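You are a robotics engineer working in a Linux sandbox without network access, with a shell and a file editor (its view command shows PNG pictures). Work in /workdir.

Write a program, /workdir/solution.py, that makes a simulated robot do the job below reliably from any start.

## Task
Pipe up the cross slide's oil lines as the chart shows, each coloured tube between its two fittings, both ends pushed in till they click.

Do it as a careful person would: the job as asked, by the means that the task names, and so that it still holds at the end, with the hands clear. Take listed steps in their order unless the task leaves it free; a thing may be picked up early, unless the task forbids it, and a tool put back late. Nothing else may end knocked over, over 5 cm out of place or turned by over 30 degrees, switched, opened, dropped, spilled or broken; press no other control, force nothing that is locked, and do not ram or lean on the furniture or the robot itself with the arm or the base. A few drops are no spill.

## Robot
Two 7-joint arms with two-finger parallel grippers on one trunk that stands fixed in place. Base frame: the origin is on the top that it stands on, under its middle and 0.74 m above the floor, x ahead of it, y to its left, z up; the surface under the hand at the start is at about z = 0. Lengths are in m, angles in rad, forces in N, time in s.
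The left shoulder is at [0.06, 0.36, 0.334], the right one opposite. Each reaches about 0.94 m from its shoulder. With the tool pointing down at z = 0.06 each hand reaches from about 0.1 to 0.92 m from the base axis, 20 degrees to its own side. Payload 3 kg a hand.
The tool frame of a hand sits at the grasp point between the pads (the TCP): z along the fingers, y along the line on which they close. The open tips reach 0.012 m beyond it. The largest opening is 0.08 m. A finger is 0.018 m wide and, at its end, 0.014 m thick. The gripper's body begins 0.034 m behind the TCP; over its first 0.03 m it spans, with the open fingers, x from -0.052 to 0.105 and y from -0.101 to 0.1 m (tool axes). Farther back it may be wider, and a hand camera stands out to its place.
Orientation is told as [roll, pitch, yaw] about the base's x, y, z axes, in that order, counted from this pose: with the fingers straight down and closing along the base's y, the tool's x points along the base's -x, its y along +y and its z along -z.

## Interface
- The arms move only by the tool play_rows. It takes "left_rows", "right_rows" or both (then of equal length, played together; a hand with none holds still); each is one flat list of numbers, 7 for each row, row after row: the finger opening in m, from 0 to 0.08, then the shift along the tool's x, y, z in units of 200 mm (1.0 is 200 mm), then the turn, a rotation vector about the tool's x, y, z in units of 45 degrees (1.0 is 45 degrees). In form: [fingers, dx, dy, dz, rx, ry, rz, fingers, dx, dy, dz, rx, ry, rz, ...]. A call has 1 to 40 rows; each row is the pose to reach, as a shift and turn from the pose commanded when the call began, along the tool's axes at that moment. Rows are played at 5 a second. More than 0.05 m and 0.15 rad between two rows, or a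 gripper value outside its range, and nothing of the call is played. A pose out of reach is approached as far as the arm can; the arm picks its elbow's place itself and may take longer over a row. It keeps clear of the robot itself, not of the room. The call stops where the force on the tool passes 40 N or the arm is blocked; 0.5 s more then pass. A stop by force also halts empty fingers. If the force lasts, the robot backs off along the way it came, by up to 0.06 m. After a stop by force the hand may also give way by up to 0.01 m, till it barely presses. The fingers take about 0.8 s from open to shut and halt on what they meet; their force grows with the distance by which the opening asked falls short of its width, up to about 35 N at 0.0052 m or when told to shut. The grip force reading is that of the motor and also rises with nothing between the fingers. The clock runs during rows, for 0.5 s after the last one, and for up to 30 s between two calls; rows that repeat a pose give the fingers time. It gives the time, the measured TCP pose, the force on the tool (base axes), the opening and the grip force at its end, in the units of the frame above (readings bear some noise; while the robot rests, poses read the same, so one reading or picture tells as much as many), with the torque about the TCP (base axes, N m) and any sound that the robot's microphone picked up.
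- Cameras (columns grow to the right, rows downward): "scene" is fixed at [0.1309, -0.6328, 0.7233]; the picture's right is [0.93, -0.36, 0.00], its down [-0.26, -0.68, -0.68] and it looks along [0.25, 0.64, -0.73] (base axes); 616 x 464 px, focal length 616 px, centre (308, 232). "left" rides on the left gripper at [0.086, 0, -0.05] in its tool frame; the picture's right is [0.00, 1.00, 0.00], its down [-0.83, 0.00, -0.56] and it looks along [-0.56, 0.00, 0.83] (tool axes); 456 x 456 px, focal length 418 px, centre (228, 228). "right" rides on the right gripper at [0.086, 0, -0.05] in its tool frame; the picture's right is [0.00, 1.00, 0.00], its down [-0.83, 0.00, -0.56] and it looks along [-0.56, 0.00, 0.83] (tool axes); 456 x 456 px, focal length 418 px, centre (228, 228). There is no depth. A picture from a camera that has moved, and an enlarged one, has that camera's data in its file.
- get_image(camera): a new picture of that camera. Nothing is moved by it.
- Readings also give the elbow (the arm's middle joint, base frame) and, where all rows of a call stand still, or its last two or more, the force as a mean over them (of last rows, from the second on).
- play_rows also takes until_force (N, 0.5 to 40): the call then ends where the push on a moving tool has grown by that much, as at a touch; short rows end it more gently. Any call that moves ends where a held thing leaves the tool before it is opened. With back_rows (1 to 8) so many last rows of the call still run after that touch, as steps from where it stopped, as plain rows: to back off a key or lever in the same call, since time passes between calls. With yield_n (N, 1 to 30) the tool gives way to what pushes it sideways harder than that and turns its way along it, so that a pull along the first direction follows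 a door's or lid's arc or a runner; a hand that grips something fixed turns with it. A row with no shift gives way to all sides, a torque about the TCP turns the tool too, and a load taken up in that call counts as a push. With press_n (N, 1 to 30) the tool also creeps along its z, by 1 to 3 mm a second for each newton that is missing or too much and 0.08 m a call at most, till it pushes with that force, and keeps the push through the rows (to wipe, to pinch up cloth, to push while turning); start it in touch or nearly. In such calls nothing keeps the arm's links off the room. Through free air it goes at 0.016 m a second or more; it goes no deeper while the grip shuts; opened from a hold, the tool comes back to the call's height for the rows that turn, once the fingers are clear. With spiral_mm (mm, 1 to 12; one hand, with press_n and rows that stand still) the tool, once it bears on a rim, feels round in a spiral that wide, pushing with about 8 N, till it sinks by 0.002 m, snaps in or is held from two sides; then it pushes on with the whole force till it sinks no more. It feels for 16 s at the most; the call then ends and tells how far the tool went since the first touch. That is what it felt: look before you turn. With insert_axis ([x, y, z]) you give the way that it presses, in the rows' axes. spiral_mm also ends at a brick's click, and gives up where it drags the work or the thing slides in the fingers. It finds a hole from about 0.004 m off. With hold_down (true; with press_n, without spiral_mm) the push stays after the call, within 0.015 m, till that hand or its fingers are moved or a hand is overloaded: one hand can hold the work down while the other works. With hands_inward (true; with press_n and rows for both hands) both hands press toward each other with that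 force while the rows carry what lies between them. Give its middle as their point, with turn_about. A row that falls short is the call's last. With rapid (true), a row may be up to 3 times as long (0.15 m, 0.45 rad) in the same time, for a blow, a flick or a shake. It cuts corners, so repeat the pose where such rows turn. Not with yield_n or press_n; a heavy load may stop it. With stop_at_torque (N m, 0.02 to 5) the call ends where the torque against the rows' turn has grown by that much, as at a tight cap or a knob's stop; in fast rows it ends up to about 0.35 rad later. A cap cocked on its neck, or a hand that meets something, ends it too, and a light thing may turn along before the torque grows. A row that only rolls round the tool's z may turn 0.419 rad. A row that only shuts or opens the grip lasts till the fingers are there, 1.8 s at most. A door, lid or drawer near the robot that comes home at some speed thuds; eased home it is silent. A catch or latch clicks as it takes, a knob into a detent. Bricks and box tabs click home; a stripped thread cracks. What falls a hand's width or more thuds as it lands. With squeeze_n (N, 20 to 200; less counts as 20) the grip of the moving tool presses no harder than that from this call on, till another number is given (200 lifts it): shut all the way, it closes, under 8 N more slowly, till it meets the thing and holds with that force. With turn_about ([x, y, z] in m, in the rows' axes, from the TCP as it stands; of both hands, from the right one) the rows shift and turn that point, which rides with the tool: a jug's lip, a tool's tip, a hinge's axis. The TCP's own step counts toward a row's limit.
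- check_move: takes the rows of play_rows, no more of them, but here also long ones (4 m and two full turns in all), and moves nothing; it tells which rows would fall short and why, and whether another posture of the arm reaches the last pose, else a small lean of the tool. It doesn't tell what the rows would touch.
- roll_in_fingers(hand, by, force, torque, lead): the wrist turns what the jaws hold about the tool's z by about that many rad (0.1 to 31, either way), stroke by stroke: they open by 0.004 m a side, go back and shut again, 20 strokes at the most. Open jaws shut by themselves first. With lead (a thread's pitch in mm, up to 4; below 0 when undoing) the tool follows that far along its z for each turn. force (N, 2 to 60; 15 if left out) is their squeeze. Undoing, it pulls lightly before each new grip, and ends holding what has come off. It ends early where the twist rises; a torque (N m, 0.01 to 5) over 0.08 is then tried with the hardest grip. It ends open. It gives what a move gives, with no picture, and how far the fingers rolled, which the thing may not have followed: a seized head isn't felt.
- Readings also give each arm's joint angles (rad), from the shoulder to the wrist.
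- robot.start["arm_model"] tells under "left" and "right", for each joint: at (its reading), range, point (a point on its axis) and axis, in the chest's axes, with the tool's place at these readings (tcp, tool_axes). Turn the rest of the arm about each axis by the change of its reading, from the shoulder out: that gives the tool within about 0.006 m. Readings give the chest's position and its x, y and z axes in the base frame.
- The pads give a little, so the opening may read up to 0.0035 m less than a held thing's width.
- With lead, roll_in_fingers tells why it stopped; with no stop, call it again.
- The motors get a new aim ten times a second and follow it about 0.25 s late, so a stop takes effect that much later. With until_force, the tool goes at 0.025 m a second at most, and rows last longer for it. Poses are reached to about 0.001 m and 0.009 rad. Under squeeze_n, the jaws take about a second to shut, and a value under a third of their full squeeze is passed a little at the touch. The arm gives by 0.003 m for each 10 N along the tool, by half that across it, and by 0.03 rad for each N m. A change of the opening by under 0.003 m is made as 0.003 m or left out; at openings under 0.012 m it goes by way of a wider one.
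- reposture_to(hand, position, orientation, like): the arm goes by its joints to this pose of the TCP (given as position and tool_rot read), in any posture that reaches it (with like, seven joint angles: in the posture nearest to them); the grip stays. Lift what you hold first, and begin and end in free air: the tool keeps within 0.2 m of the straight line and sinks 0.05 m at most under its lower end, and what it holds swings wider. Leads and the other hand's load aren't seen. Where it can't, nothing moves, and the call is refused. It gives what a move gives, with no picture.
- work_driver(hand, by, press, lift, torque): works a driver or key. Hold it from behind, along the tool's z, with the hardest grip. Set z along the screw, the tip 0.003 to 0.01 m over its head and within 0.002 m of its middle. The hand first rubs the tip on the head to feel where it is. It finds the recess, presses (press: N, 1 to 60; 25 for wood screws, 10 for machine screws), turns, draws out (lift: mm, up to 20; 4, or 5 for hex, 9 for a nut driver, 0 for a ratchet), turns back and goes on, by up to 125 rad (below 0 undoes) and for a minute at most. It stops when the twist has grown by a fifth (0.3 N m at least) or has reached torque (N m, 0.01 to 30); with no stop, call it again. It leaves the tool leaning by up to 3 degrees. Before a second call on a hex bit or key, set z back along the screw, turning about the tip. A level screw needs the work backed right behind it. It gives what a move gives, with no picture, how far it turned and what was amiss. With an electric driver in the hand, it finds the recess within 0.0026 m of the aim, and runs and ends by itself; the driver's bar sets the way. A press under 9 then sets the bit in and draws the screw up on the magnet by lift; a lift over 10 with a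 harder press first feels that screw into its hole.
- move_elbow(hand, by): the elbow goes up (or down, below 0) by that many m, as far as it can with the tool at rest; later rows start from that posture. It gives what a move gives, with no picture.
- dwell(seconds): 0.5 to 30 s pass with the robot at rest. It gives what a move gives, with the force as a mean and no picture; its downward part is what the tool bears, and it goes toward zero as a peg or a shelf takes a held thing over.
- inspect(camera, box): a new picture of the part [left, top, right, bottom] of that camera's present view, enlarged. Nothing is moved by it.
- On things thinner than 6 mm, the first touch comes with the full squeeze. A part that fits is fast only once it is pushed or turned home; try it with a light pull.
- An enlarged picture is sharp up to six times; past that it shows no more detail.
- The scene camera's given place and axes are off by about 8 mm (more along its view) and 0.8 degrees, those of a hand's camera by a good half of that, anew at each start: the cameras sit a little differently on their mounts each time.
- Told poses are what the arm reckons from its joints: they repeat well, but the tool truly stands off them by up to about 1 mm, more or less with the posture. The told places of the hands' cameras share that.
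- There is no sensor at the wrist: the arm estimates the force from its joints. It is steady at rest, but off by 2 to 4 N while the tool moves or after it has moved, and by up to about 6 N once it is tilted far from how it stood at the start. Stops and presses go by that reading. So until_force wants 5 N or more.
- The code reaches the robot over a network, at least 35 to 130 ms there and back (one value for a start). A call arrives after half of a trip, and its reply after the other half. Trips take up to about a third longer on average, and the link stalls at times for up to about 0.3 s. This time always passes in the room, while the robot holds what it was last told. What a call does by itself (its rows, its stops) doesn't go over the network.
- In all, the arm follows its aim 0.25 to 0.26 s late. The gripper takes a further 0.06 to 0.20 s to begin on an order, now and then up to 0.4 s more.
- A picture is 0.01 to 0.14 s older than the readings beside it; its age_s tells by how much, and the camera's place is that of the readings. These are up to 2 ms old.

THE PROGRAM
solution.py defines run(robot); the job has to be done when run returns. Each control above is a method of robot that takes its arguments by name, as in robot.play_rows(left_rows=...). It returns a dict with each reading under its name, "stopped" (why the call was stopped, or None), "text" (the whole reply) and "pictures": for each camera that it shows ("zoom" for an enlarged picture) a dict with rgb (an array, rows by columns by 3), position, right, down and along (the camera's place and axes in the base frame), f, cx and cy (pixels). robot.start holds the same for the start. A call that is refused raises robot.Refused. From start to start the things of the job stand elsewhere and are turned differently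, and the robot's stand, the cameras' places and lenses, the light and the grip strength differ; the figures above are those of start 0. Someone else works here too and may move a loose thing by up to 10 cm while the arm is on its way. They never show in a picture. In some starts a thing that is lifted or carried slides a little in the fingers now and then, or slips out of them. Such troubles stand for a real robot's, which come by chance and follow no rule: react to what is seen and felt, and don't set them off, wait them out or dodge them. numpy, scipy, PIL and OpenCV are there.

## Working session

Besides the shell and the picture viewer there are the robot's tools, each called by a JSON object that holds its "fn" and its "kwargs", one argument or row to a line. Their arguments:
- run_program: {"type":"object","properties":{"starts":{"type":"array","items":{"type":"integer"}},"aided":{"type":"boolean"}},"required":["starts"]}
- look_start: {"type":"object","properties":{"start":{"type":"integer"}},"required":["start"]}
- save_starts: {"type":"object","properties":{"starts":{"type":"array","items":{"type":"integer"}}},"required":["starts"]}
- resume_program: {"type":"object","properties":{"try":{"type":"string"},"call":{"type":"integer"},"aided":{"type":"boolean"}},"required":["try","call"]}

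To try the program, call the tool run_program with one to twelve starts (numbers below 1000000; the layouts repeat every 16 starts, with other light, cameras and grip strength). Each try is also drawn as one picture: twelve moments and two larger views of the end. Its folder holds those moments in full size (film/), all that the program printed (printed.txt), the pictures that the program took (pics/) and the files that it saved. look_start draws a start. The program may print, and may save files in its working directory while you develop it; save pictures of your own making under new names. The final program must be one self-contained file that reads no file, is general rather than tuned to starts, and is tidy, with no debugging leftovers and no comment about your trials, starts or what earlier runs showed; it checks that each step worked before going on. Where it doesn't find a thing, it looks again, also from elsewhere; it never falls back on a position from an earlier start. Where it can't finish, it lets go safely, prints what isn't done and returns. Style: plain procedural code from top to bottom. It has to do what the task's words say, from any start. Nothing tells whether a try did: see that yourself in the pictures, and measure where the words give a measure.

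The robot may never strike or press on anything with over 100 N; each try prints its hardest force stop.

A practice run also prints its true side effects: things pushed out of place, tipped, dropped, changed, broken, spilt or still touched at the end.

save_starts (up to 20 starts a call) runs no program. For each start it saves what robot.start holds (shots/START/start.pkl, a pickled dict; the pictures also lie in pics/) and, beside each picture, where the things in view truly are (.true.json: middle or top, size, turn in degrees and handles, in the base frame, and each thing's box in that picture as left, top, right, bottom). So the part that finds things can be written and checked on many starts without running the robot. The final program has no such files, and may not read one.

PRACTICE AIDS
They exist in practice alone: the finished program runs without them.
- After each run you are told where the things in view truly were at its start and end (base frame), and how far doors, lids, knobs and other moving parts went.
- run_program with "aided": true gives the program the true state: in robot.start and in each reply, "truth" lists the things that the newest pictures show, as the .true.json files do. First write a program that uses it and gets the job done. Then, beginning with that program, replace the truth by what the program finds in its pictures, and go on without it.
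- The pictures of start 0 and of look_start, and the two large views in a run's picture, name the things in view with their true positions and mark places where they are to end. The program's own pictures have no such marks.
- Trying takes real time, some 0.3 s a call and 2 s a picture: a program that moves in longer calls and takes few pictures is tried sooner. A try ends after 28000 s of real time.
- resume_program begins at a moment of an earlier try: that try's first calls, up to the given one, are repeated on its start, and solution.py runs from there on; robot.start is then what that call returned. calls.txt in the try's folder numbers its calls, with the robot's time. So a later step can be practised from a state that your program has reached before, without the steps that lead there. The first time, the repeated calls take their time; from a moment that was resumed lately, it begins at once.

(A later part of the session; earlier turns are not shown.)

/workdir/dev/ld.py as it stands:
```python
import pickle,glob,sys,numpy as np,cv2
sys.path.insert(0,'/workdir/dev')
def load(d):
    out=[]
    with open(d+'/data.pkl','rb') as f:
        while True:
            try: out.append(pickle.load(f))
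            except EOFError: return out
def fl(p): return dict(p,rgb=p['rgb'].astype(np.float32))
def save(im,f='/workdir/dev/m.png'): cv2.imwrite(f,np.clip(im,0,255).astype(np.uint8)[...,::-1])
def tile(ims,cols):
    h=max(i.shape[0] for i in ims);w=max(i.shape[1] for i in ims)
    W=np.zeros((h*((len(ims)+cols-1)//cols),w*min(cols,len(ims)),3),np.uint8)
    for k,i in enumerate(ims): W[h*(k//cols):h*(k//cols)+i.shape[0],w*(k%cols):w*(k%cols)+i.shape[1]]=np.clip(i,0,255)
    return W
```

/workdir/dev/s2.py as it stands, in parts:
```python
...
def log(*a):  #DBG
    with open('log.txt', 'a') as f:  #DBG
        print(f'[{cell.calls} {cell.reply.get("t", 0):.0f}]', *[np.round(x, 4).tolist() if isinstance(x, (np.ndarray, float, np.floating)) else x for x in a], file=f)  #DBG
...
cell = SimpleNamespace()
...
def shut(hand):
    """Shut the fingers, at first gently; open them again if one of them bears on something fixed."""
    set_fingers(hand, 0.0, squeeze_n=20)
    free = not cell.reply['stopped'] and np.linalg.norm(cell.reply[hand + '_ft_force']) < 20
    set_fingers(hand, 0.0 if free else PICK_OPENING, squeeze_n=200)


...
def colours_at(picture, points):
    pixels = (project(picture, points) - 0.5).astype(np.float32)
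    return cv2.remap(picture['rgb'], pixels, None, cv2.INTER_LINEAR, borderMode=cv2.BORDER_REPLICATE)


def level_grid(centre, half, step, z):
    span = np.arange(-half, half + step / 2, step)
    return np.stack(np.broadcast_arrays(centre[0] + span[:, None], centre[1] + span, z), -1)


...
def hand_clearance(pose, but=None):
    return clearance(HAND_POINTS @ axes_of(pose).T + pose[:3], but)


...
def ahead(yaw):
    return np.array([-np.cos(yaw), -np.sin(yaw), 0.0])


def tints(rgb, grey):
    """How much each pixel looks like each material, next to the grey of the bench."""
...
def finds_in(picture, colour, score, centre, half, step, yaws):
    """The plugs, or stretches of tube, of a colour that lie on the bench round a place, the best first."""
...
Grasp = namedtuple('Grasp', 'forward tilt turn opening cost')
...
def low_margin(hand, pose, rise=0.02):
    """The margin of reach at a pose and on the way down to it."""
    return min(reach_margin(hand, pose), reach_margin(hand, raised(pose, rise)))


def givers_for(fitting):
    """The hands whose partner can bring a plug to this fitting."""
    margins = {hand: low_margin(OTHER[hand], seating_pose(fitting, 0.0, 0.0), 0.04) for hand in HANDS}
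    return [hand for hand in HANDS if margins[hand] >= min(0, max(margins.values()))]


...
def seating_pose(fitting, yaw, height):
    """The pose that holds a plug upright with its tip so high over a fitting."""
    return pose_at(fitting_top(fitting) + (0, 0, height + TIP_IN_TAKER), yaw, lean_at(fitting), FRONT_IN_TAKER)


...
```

View /workdir/dev/m.png

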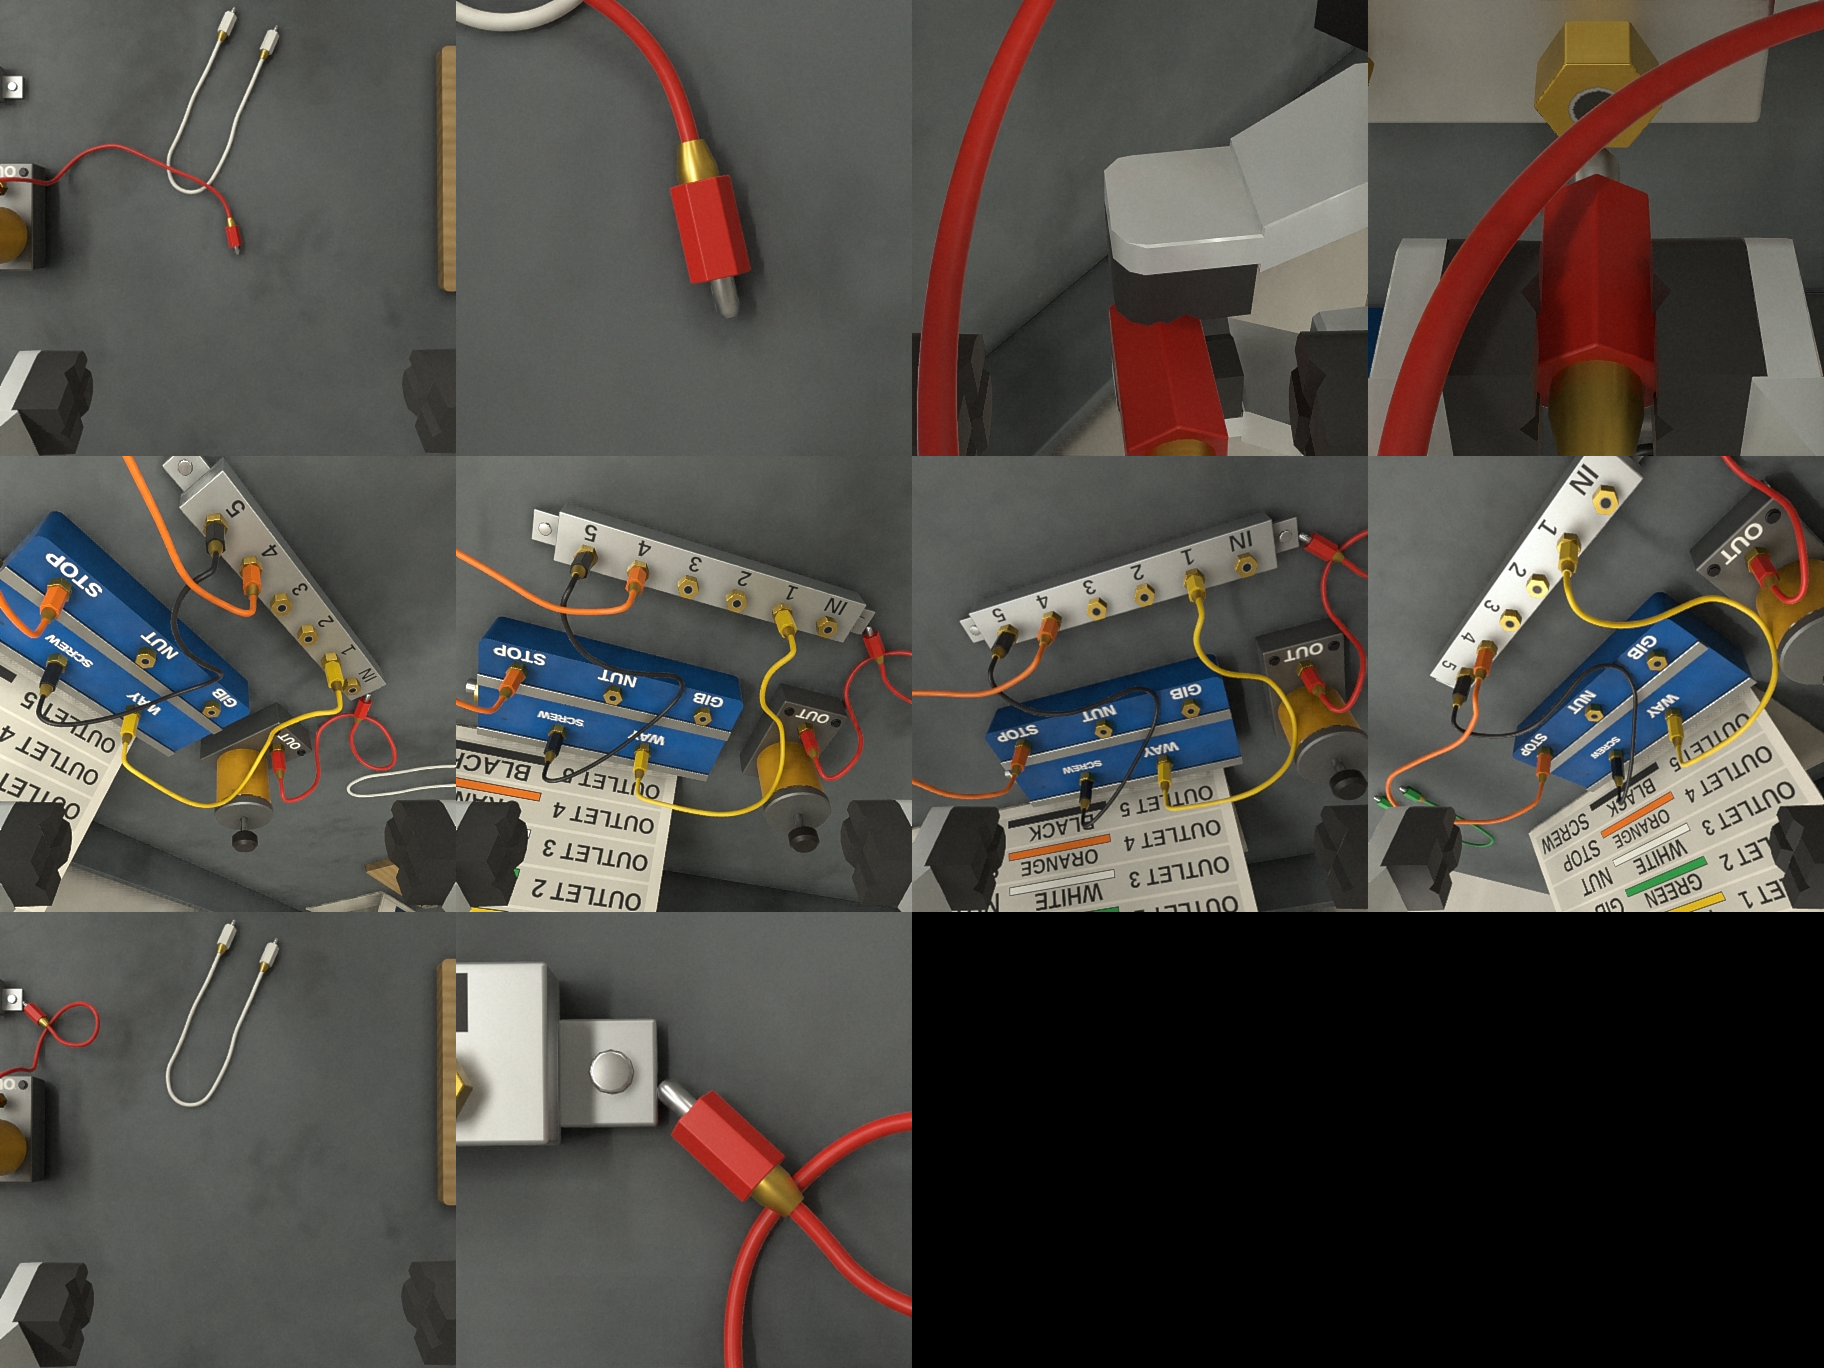

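```bash
cd /workdir/dev; python - <<'P'
import glob,re,collections
for f in sorted(glob.glob('../runs/02[0-9]*/log.txt')+glob.glob('../runs/03[01]*/log.txt')):
    L=open(f).read().split('\n'); w={'left':0.08,'right':0.08}; shut={'left':0,'right':0}
    for i,l in enumerate(L):
        p=l.split()
        if len(p)>4 and p[3]=='fingers': shut[p[2]]=float(p[4])==0; w[p[2]]=float(p[5])
        elif len(p)>4 and p[3]=='to' and p[2] in w:
            n=float(re.search(r' w (\S+)',l)[1])
            if shut[p[2]] and w[p[2]]>0.0095 and n<0.009 or shut[p[2]] and 0.0015<w[p[2]]<0.009 and n<0.0007: print(f[8:20],w[p[2]],'->',n,l[:62],'THUD' if 'thud' in ' '.join(L[i:i+2]) else '')
            w[p[2]]=n
P
grep -c thud ../runs/028*/log.txt ../runs/03[01]*/log.txt | grep -v ":0"
```

```text
021_start0/l 0.0208 -> 0.0026 [367 749] right to [0.335, 0.2889, 0.1219, 0.0, 0.0] miss [0,  
028_start39/ 0.0108 -> 0.0036 [317 682] right to [0.4158, 0.2368, 0.0938, -0.0013, -0.342] m 
030_start63/ 0.0116 -> 0.0029 [221 452] right to [0.4085, -0.1784, 0.1234, 1.9199, 0.0] miss 
030_start63/ 0.0129 -> 0.0046 [381 754] right to [0.4197, 0.2825, 0.1607, 0.35, -0.3491] mis 
031_start64/ 0.0109 -> 0.0042 [89 215] right to [0.2692, 0.1607, 0.072, 1.0, 0.0] miss [-3,  
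031_start71/ 0.0123 -> 0.003 [184 438] left to [0.206, -0.1195, 0.0738, -3.7699, -0.45] mis 
031_start71/ 0.0125 -> 0.0017 [958 2021] right to [0.4205, 0.2328, 0.0918, 0.294, -0.3695] m 
../runs/028_start41/log.txt:1
../runs/030_start49/log.txt:1
../runs/030_start62/log.txt:1
../runs/031_start69/log.txt:1
../runs/031_start78/log.txt:1
```

```bash
cd /workdir/dev; python - <<'P'
import s2 as S, numpy as np, glob, re
rigs={}
for f in sorted(glob.glob('../runs/028*/log.txt')+glob.glob('../runs/03[01]*/log.txt')):
    s=int(re.search(r'start(\d+)',f)[1]); l=[x for x in open(f) if '] rig ' in x][0]
    rigs.setdefault(s%16,[]).append(np.round(eval(re.search(r'rig (\[[^\]]*\])',l)[1]),3).tolist())
for k in sorted(rigs):
    S.cell.rig=np.array(rigs[k][0])
    print(k,rigs[k][0],S.givers_for('OUT'),{h:[round(float(S.low_margin(h,S.seating_pose('OUT',y,0),0.04)),3) for y in (-0.7,-0.35,0,0.35,0.7)] for h in S.HANDS})
S.cell.seated={}
print([(y,round(S.hand_clearance(S.seating_pose('OUT',y,-0.01),'OUT'),4)) for y in (-1.1,-0.9,-0.7,-0.35,0,0.35,0.7,0.9,1.1)])
P
sed -n 1,60p kin.py
```

```text
0 [0.269, 0.099, -0.0, -0.006] ['left'] {'left': [-0.013, -0.016, -0.012, 0.001, 0.022], 'right': [0.007, 0.013, 0.02, 0.038, 0.063]}
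1 [0.319, 0.05, -0.0, 0.002] ['left', 'right'] {'left': [0.048, 0.046, 0.052, 0.067, 0.07], 'right': [0.017, 0.052, 0.086, 0.105, 0.13]}
2 [0.319, 0.15, -0.0, 0.0] ['left', 'right'] {'left': [0.023, 0.016, 0.016, 0.025, 0.042], 'right': [0.01, 0.045, 0.047, 0.06, 0.081]}
3 [0.319, 0.05, -0.0, -0.003] ['left', 'right'] {'left': [0.049, 0.047, 0.053, 0.068, 0.07], 'right': [0.018, 0.053, 0.087, 0.106, 0.131]}
4 [0.269, 0.002, -0.0, -0.005] ['left', 'right'] {'left': [0.029, 0.031, 0.041, 0.06, 0.053], 'right': [0.015, 0.05, 0.077, 0.099, 0.126]}
5 [0.319, 0.05, -0.0, -0.003] ['left', 'right'] {'left': [0.049, 0.047, 0.053, 0.068, 0.07], 'right': [0.018, 0.053, 0.087, 0.106, 0.131]}
6 [0.319, 0.05, -0.0, 0.002] ['left', 'right'] {'left': [0.048, 0.046, 0.052, 0.067, 0.07], 'right': [0.017, 0.052, 0.086, 0.105, 0.13]}
7 [0.319, 0.099, 0.0, 0.003] ['left', 'right'] {'left': [0.032, 0.027, 0.031, 0.043, 0.063], 'right': [0.014, 0.049, 0.064, 0.08, 0.103]}
8 [0.319, 0.05, -0.0, 0.001] ['left', 'right'] {'left': [0.048, 0.046, 0.053, 0.068, 0.07], 'right': [0.017, 0.053, 0.087, 0.105, 0.131]}
9 [0.269, 0.05, -0.0, 0.0] ['left', 'right'] {'left': [0.004, 0.004, 0.011, 0.028, 0.051], 'right': [0.011, 0.034, 0.045, 0.066, 0.092]}
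10 [0.318, 0.05, -0.0, 0.004] ['left', 'right'] {'left': [0.047, 0.045, 0.051, 0.066, 0.07], 'right': [0.017, 0.052, 0.085, 0.104, 0.129]}
11 [0.318, 0.051, 0.0, -0.006] ['left', 'right'] {'left': [0.048, 0.046, 0.052, 0.067, 0.07], 'right': [0.017, 0.052, 0.086, 0.105, 0.13]}
12 [0.319, 0.151, -0.0, -0.004] ['left', 'right'] {'left': [0.024, 0.016, 0.017, 0.026, 0.043], 'right': [0.01, 0.045, 0.048, 0.06, 0.082]}
13 [0.269, 0.049, -0.0, 0.003] ['left', 'right'] {'left': [0.004, 0.004, 0.011, 0.028, 0.051], 'right': [0.011, 0.034, 0.045, 0.066, 0.092]}
14 [0.319, 0.15, 0.0, -0.006] ['left', 'right'] {'left': [0.024, 0.016, 0.017, 0.026, 0.043], 'right': [0.01, 0.045, 0.048, 0.061, 0.082]}
15 [0.32, 0.15, 0.0, -0.005] ['left', 'right'] {'left': [0.025, 0.017, 0.018, 0.027, 0.044], 'right': [0.01, 0.045, 0.049, 0.062, 0.083]}
[(-1.1, np.float64(-0.0064)), (-0.9, np.float64(-0.0023)), (-0.7, np.float64(0.0027)), (-0.35, np.float64(0.0076)), (0, np.float64(0.0104)), (0.35, np.float64(0.0074)), (0.7, np.float64(0.0025)), (0.9, np.float64(-0.0025)), (1.1, np.float64(-0.0066))]
import numpy as np,pickle
from scipy.spatial.transform import Rotation as Rot
st=pickle.load(open('/workdir/shots/5/start.pkl','rb'))
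AM=st['arm_model'];CH=np.array(st['chest position'])
Z=np.array([0,0,1.])
def rod(a,t):
    K=np.array([[0,-a[2],a[1]],[a[2],0,-a[0]],[-a[1],a[0],0]]);return np.eye(3)+np.sin(t)*K+(1-np.cos(t))*K@K
def fk(h,q):
    m=AM[h];R=np.eye(3);t=np.zeros(3);P=[];A=[]
    for i in range(7):
        a=np.array(m['axis'][i]);a=a/np.linalg.norm(a);p=np.array(m['point'][i])
        P.append(R@p+t+CH);A.append(R@a)
        Ri=rod(a,q[i]-m['at'][i]);t=R@(p-Ri@p)+t;R=R@Ri
    return R@m['tcp']+t+CH,R@np.array(m['tool_axes']).T,np.array(P),np.array(A)
LO,HI=np.array(AM['left']['range']).T
def ik(h,p,R,q0,ref=None,it=60):
    q=np.array(q0,float);ref=np.array([0,0,0,2.2,0,1,0]) if ref is None else ref
    for _ in range(it):
        pp,RR,P,A=fk(h,q)
        e=np.r_[p-pp,0.3*Rot.from_matrix(R@RR.T).as_rotvec()]
        J=np.r_[np.cross(A,pp-P).T,0.3*A.T]
        Ji=J.T@np.linalg.inv(J@J.T+1e-5*np.eye(6))
        g=(ref-q)*np.array([1,.3,1,.1,.5,.1,.05])*0.2+0.02*(1/(q-LO+.05)**2-1/(HI-q+.05)**2).clip(-10,10)
        dq=Ji@e+(np.eye(7)-Ji@J)@g
        q=np.clip(q+dq*min(1,0.3/np.abs(dq).max()),LO,HI)
    return q,np.linalg.norm(e)
def tilt_R(a,t):
    a=np.array([np.cos(a),np.sin(a),0]);z=-np.cos(t)*Z+np.sin(t)*a;x=np.cos(t)*a+np.sin(t)*Z
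    return np.c_[x,np.cross(z,x),z]
if __name__=='__main__':
    q=[0.33,0.31,0.24,2.72,0.26,0.92,0.13];print(fk('right',q)[:2])
    q0=np.array([.2,0,.2,2.3,0,1,0])
    for pos in ([0.30,0.04,0.2],[0.36,0.04,0.22]):
      for az in (90,110,130,150):
        for al in (15,30,45,60):
            a=np.radians(az)
            qp,ep=ik('left',np.array(pos),tilt_R(a,-np.radians(al)),q0)
            qq,eq=ik('right',np.array(pos),tilt_R(a,np.radians(90-al)),q0)
            mg=lambda q:np.minimum(q-LO,HI-q).min()
            print(pos,az,al,'P',np.round(qp,2),round(ep,3),round(mg(qp),2),'Q',np.round(qq,2),round(eq,3),round(mg(qq),2))
```

```bash
cd /workdir/dev; cat > t29.py <<'P'
from ld import *
import s2 as S,re
from types import SimpleNamespace
S.log=lambda *a:None
out=[]
for d in sorted(glob.glob('../runs/028*')+glob.glob('../runs/03[01]*')):
    D=load(d); S.cell.rig=[e for e in D if e['tag']=='rig'][0]['rig']
    st={e['call']:e for e in D if e['tag']=='study'}
    A=[]
    for l in open(d+'/log.txt'):
        if '=====' in l: A.append([l])
        elif A: A[-1].append(l)
    for a in A:
        g=[l for l in a if '] grasp ' in l]; s=[l for l in a if '] study ' in l]
        if not g or not s: continue
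        grasp=S.Grasp(*eval(re.search(r'grasp \w+ (\[[^\]]*\])',g[0])[1])); e=st[int(s[0][1:].split()[0])]
        if not e['plugs'] or grasp.forward<-0.02: continue
        p=e['plugs'][0]
        f=S.finds_in(fl(e['pic']),e['plug'].colour,S.plug_score,e['plug'].point,0.045,0.0005,np.array([p.yaw]))
        f=[x for x in f if np.linalg.norm(x.point-p.point)<0.003]
        if not f: continue
        t=' '.join(a); ws=[float(l.split()[5]) for l in a if ' fingers 0.0 ' in l]
        out.append(dict(run=d[-10:],call=e['call'],grasp=grasp,find=f[0],pic=e['pic'],ws=ws,snap='snap' in t,npress=t.count('PRESS'),hind=float(re.search(r'hind (\S+)',g[0])[1]) if 'hind' in g[0] else -1))
pickle.dump(out,open('/tmp/st.pkl','wb')); print(len(out))
P
time python t29.py
```

```text
601
real	0m15.061s
user	0m12.269s
sys	0m2.751s
```

```bash
cd /workdir/dev; cat > t30.py <<'P'
from ld import *
import s2 as S
A=pickle.load(open('/tmp/st.pkl','rb'))
def feats(a):
    f,g=a['find'],a['grasp']
    gaps=f.things-f.point; al,sd=gaps@S.ahead(f.yaw),np.abs(gaps@S.ahead(f.yaw+np.pi/2))
    own=(sd<np.where(np.abs(al)<0.0125,0.0085,np.where(al>0,0.0045,0.0065)))&(al<0.023)
    gaps=gaps-g.forward*S.ahead(f.yaw); y=f.yaw+g.turn
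    al,sd=np.abs(gaps@S.ahead(y)),np.abs(gaps@S.ahead(y+np.pi/2))
    caught=(al<0.010)&(sd<g.opening/2)&~own
    under=(al<0.010)&(np.abs(sd-g.opening/2-0.007)<0.007)
    return caught.sum()*0.25,under.sum()*0.25,f.things[caught|under]
ims=[]
for a in A: a['f']=feats(a)
for a in sorted(A,key=lambda a:-(a['f'][0]+0.3*a['f'][1]))[:40]:
    print(a['run'],a['call'],'G' if a['grasp'].forward>0 else 's',a['f'][:2],round(a['hind'],2),a['ws'],a['npress'],a['snap'])
    f=a['find'];grid=S.level_grid(f.point,0.04,0.00035,S.AXIS_HEIGHT); im=S.colours_at(fl(a['pic']),grid)
    ij=((a['f'][2]-grid[0,0])[:,:2]/0.00035).round().astype(int).clip(0,len(im)-1); im[ij[:,0],ij[:,1]]=[0,120,255]
    cv2.putText(im,a['run'][-2:]+' '+str(a['call'])+(' G' if a['grasp'].forward>0 else ' s')+(' ok' if a['snap'] else ''),(4,14),0,0.5,(255,255,255)); ims.append(im)
save(tile(ims,8))
P
python t30.py
```

```text
30_start48 92 G (np.float64(152.5), np.float64(323.25)) -1 [] 0 False
30_start58 198 G (np.float64(162.0), np.float64(286.5)) -1 [0.0128, 0.0115] 1 True
30_start63 422 G (np.float64(127.0), np.float64(202.5)) -1 [] 0 False
28_start38 167 G (np.float64(114.0), np.float64(196.0)) -1 [] 0 False
28_start41 161 s (np.float64(106.25), np.float64(203.5)) -1 [0.0126] 0 False
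30_start49 279 s (np.float64(132.0), np.float64(117.25)) -1 [0.0115] 0 False
28_start32 285 G (np.float64(104.0), np.float64(127.75)) -1 [0.0121, 0.0119] 1 True
28_start38 232 G (np.float64(70.5), np.float64(189.0)) -1 [] 0 False
31_start64 371 G (np.float64(110.0), np.float64(42.75)) 0.2 [0.0115, 0.0115, 0.0128] 2 True
28_start44 191 G (np.float64(89.5), np.float64(110.0)) -1 [0.0123, 0.0112] 1 True
31_start73 268 s (np.float64(121.25), np.float64(0.75)) 0.0 [0.0228, 0.0121] 0 False
30_start51 101 G (np.float64(48.0), np.float64(220.5)) -1 [] 0 False
30_start57 57 G (np.float64(86.25), np.float64(89.0)) -1 [] 0 False
30_start48 39 s (np.float64(88.75), np.float64(73.5)) -1 [0.0126] 0 False
31_start69 165 G (np.float64(80.75), np.float64(96.75)) 0.82 [0.0125, 0.0122, 0.0116] 1 True
28_start41 94 G (np.float64(69.0), np.float64(129.25)) -1 [0.0122, 0.0112] 1 True
30_start60 176 G (np.float64(98.0), np.float64(31.75)) -1 [0.0123, 0.0112] 1 True
28_start41 183 G (np.float64(36.75), np.float64(230.75)) -1 [0.0116, 0.0126] 1 True
28_start32 39 s (np.float64(70.5), np.float64(76.25)) -1 [0.0126] 0 False
28_start35 100 G (np.float64(26.0), np.float64(224.5)) -1 [] 0 False
31_start69 36 G (np.float64(89.25), np.float64(0.25)) 0.0 [0.0127, 0.0123, 0.0112] 1 True
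30_start53 36 G (np.float64(87.5), np.float64(0.75)) -1 [0.0126, 0.0114] 1 True
28_start47 150 G (np.float64(86.0), np.float64(1.25)) -1 [0.0112, 0.0127] 1 True
31_start64 247 G (np.float64(59.25), np.float64(76.5)) 0.59 [0.0124, 0.012, 0.0128] 1 True
30_start63 215 G (np.float64(77.0), np.float64(1.0)) -1 [0.0116] 0 False
30_start49 198 G (np.float64(74.5), np.float64(0.75)) -1 [0.0126, 0.0112] 1 True
31_start73 72 G (np.float64(49.5), np.float64(73.25)) 1.45 [0.0124, 0.0121, 0.0129] 1 True
30_start52 423 G (np.float64(55.5), np.float64(48.75)) -1 [0.0123, 0.0126] 1 True
28_start47 480 G (np.float64(67.5), np.float64(0.0)) -1 [0.0124, 0.0112] 3 False
30_start62 183 G (np.float64(15.25), np.float64(171.5)) -1 [] 0 False
30_start55 193 G (np.float64(48.75), np.float64(59.5)) -1 [0.0122, 0.0112] 1 True
28_start35 111 s (np.float64(29.75), np.float64(120.5)) -1 [] 0 False
31_start70 141 s (np.float64(63.75), np.float64(0.0)) 0.0 [0.0125, 0.0125] 0 False
28_start47 382 G (np.float64(8.5), np.float64(181.0)) -1 [] 0 False
31_start75 439 s (np.float64(49.5), np.float64(43.0)) 0.27 [0.0118, 0.0118] 0 False
31_start77 376 G (np.float64(46.25), np.float64(48.25)) 0.3 [0.0127, 0.0127, 0.012] 2 True
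30_start62 559 G (np.float64(55.75), np.float64(14.25)) -1 [0.0122, 0.0125] 1 True
30_start62 421 s (np.float64(39.0), np.float64(55.0)) -1 [0.011] 0 False
28_start47 371 G (np.float64(1.0), np.float64(180.75)) -1 [] 0 False
28_start45 235 G (np.float64(40.5), np.float64(37.5)) -1 [0.0125, 0.0112] 1 True
```

View /workdir/dev/m.png

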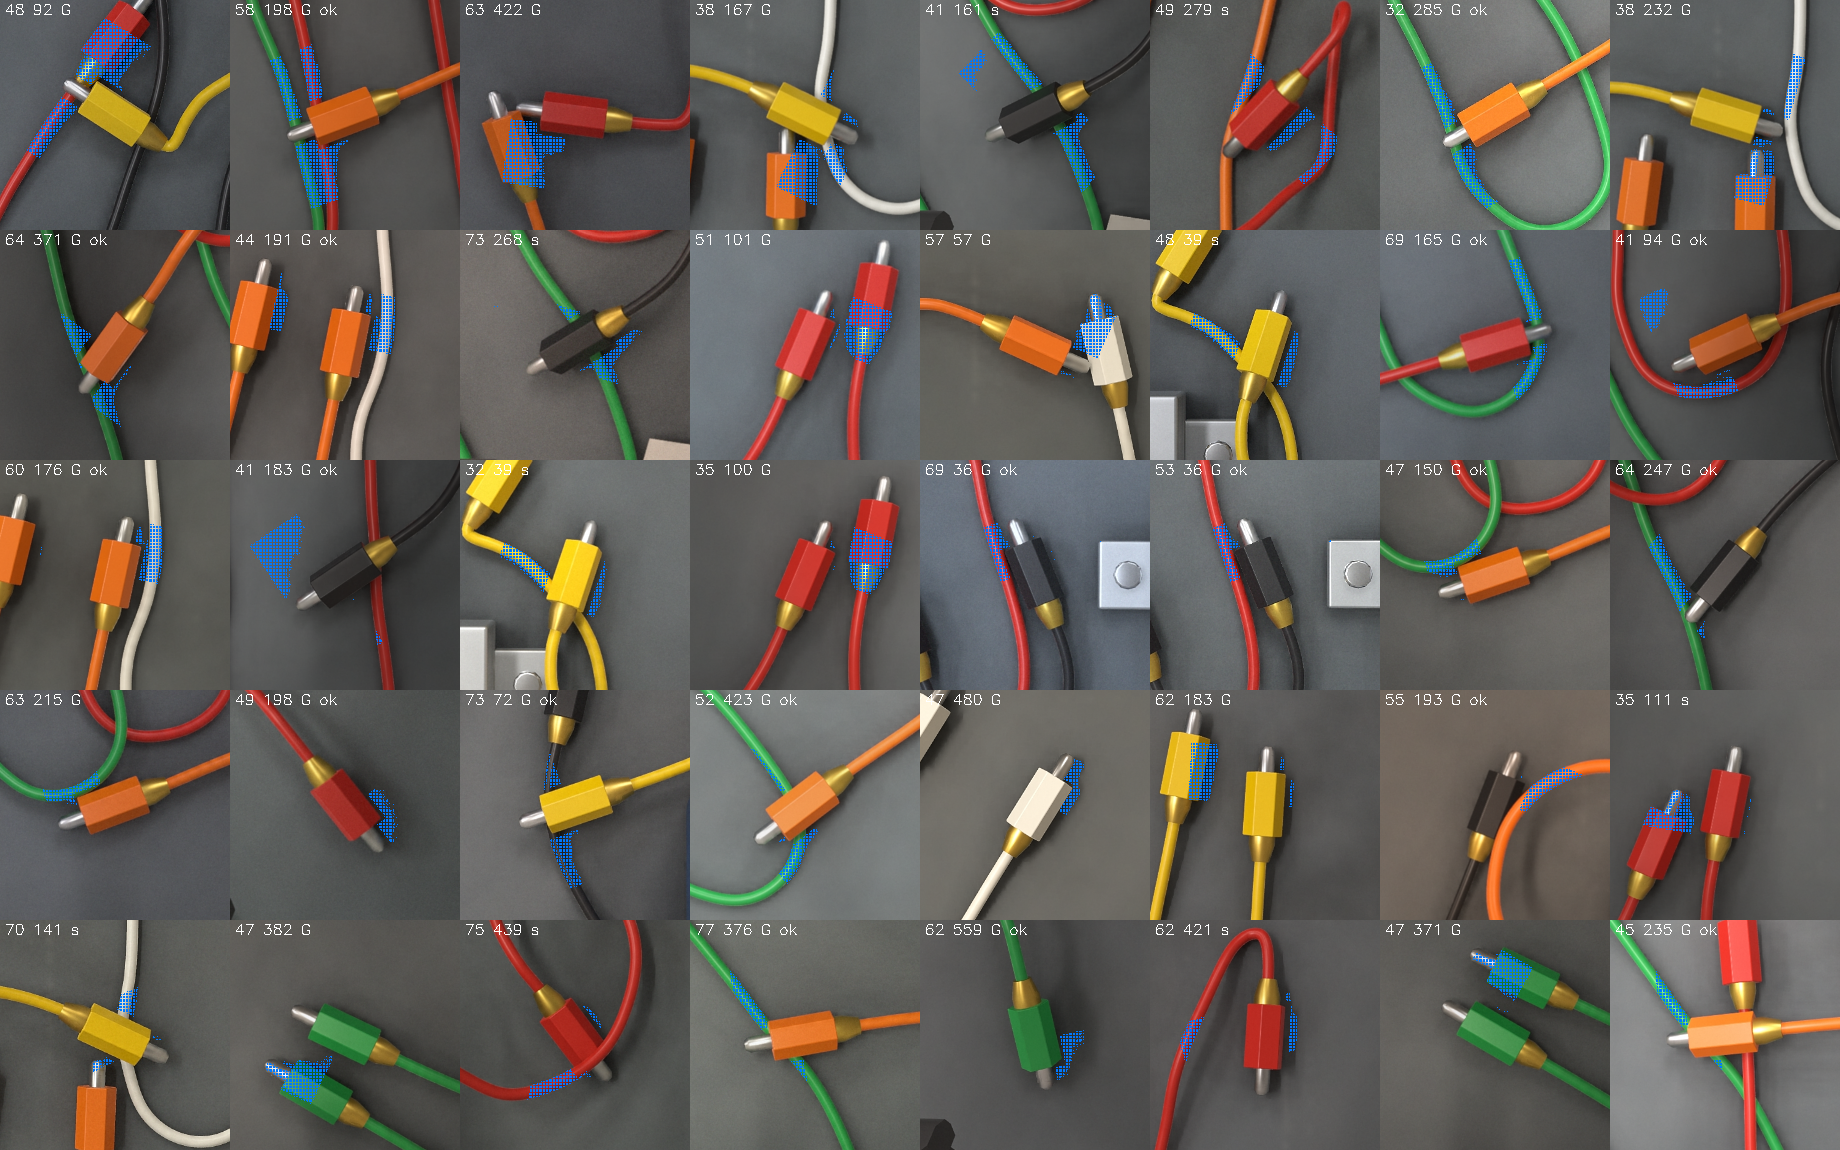

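```bash
cd /workdir/dev; cat > t31.py <<'P'
from ld import *
import s2 as S,re
S.log=lambda *a:None
A=pickle.load(open('/tmp/st.pkl','rb'))
cache={}
for a in A:
    d=glob.glob('../runs/0'+a['run'])[0]
    if d not in cache: cache={d:load(d)}
    D=cache[d]; look=[e for e in D if e['tag']=='look' and e['call']<a['call']][-1]
    f=a['find']
    for key,pic,step,yaws in (('S',a['pic'],0.0005,np.array([f.yaw])),('L',look['pic'],0.00125,np.radians(np.arange(0,360,12)))):
        pic=fl(pic); half=0.045 if key=='S' else 0.08
        g=[x for x in S.finds_in(pic,f.colour,S.plug_score,f.point,half,step,yaws) if np.linalg.norm(x.point-f.point)<0.01]
        if not g: a[key]=None; continue
        grid=S.level_grid(f.point,half,step,S.AXIS_HEIGHT); rgb=S.colours_at(pic,grid); m=S.tints(rgb,np.median(rgb,(0,1)))
        a[key]=(g[0].point,g[0].yaw,grid[m['bright']>0.3],step)
pickle.dump(A,open('/tmp/st2.pkl','wb'))
P
python t31.py; cat > t32.py <<'P'
from ld import *
import s2 as S
A=pickle.load(open('/tmp/st2.pkl','rb'))
def caught(a,key,lo):
    if a[key] is None: return -1
    p,y,pts,step=a[key]; gaps=pts-p-a['grasp'].forward*S.ahead(y)
    al,sd=np.abs(gaps@S.ahead(y)),np.abs(gaps@S.ahead(y+np.pi/2))
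    return round(float(((al<0.010)&(sd>lo)&(sd<0.0135)).sum()*step**2*1e6))
G=[a for a in A if a['grasp'].forward>0]
for a in sorted(G,key=lambda a:-max(caught(a,'S',0.0075),caught(a,'L',0.0085)))[:45]: print(a['run'],a['call'],a['find'].colour,caught(a,'S',0.0075),caught(a,'L',0.0085),caught(a,'L',0.0095),a['ws'],a['snap'])
print([(caught(a,'S',0.0075),caught(a,'L',0.0085)) for a in G if a['run'][-2:]=='71' and a['call']==165])
P
python t32.py
```

```text
30_start58 198 orange 102 105 81 [0.0128, 0.0115] True
30_start48 92 yellow 88 84 72 [] False
30_start60 176 orange 69 81 70 [0.0123, 0.0112] True
30_start63 215 orange 80 67 45 [0.0116] False
30_start53 36 black 79 67 47 [0.0126, 0.0114] True
31_start69 36 black 75 73 53 [0.0127, 0.0123, 0.0112] True
28_start47 150 orange 74 70 48 [0.0112, 0.0127] True
28_start41 94 orange 59 66 58 [0.0122, 0.0112] True
28_start38 167 yellow 48 64 47 [] False
28_start44 191 orange 60 64 61 [0.0123, 0.0112] True
30_start55 193 black 61 64 53 [0.0122, 0.0112] True
30_start63 397 red 0 64 48 [0.0123, 0.0156] False
31_start69 165 red 55 58 47 [0.0125, 0.0122, 0.0116] True
30_start57 57 orange 52 41 36 [] False
30_start52 423 orange 51 48 39 [0.0123, 0.0126] True
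28_start32 285 orange 48 45 38 [0.0121, 0.0119] True
30_start63 422 red 48 34 30 [] False
28_start35 100 red 29 47 44 [] False
31_start77 376 orange 46 31 23 [0.0127, 0.0127, 0.012] True
31_start64 371 orange 45 42 33 [0.0115, 0.0115, 0.0128] True
30_start51 101 red 32 44 38 [] False
28_start45 235 orange 37 30 23 [0.0125, 0.0112] True
31_start70 229 black 36 19 9 [0.0115, 0.0113, 0.013] True
28_start41 183 black 32 0 0 [0.0116, 0.0126] True
31_start71 165 red 32 23 12 [0.0129, 0.0123, 0.0123] False
28_start38 232 yellow 29 28 23 [] False
30_start60 137 black 22 28 25 [0.0112, 0.0126] True
31_start64 247 black 27 28 23 [0.0124, 0.012, 0.0128] True
31_start79 72 black 26 19 19 [0.0114, 0.0114, 0.013] True
28_start36 83 black 0 20 16 [0.0113, 0.0129] True
28_start36 331 red 20 19 16 [0.0125, 0.0125] True
30_start55 227 black 20 0 0 [0.0112, 0.0125] True
28_start40 70 yellow 10 17 17 [0.0126, 0.0114] True
30_start57 217 black 8 17 14 [0.0112, 0.0129] True
30_start60 209 orange 14 17 16 [0.0124, 0.0111] True
28_start47 342 red 0 12 0 [0.0121, 0.0127] True
30_start52 289 red 11 11 9 [0.0123, 0.0126] True
28_start33 264 orange 4 9 0 [0.0122, 0.0112] True
28_start44 150 yellow 0 9 0 [0.0123, 0.0126] True
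28_start34 58 yellow 0 8 0 [0.0126, 0.0114] True
28_start39 209 yellow 0 6 0 [0.0124, 0.0112] True
28_start39 242 yellow 0 6 0 [0.0124, 0.0112] True
30_start49 327 orange 0 6 0 [0.0126, 0.0115] True
30_start60 73 yellow 0 6 0 [0.0123, 0.0113] True
31_start73 143 orange 0 6 0 [0.0126, 0.0125, 0.0113] True
[(32, 23)]
```

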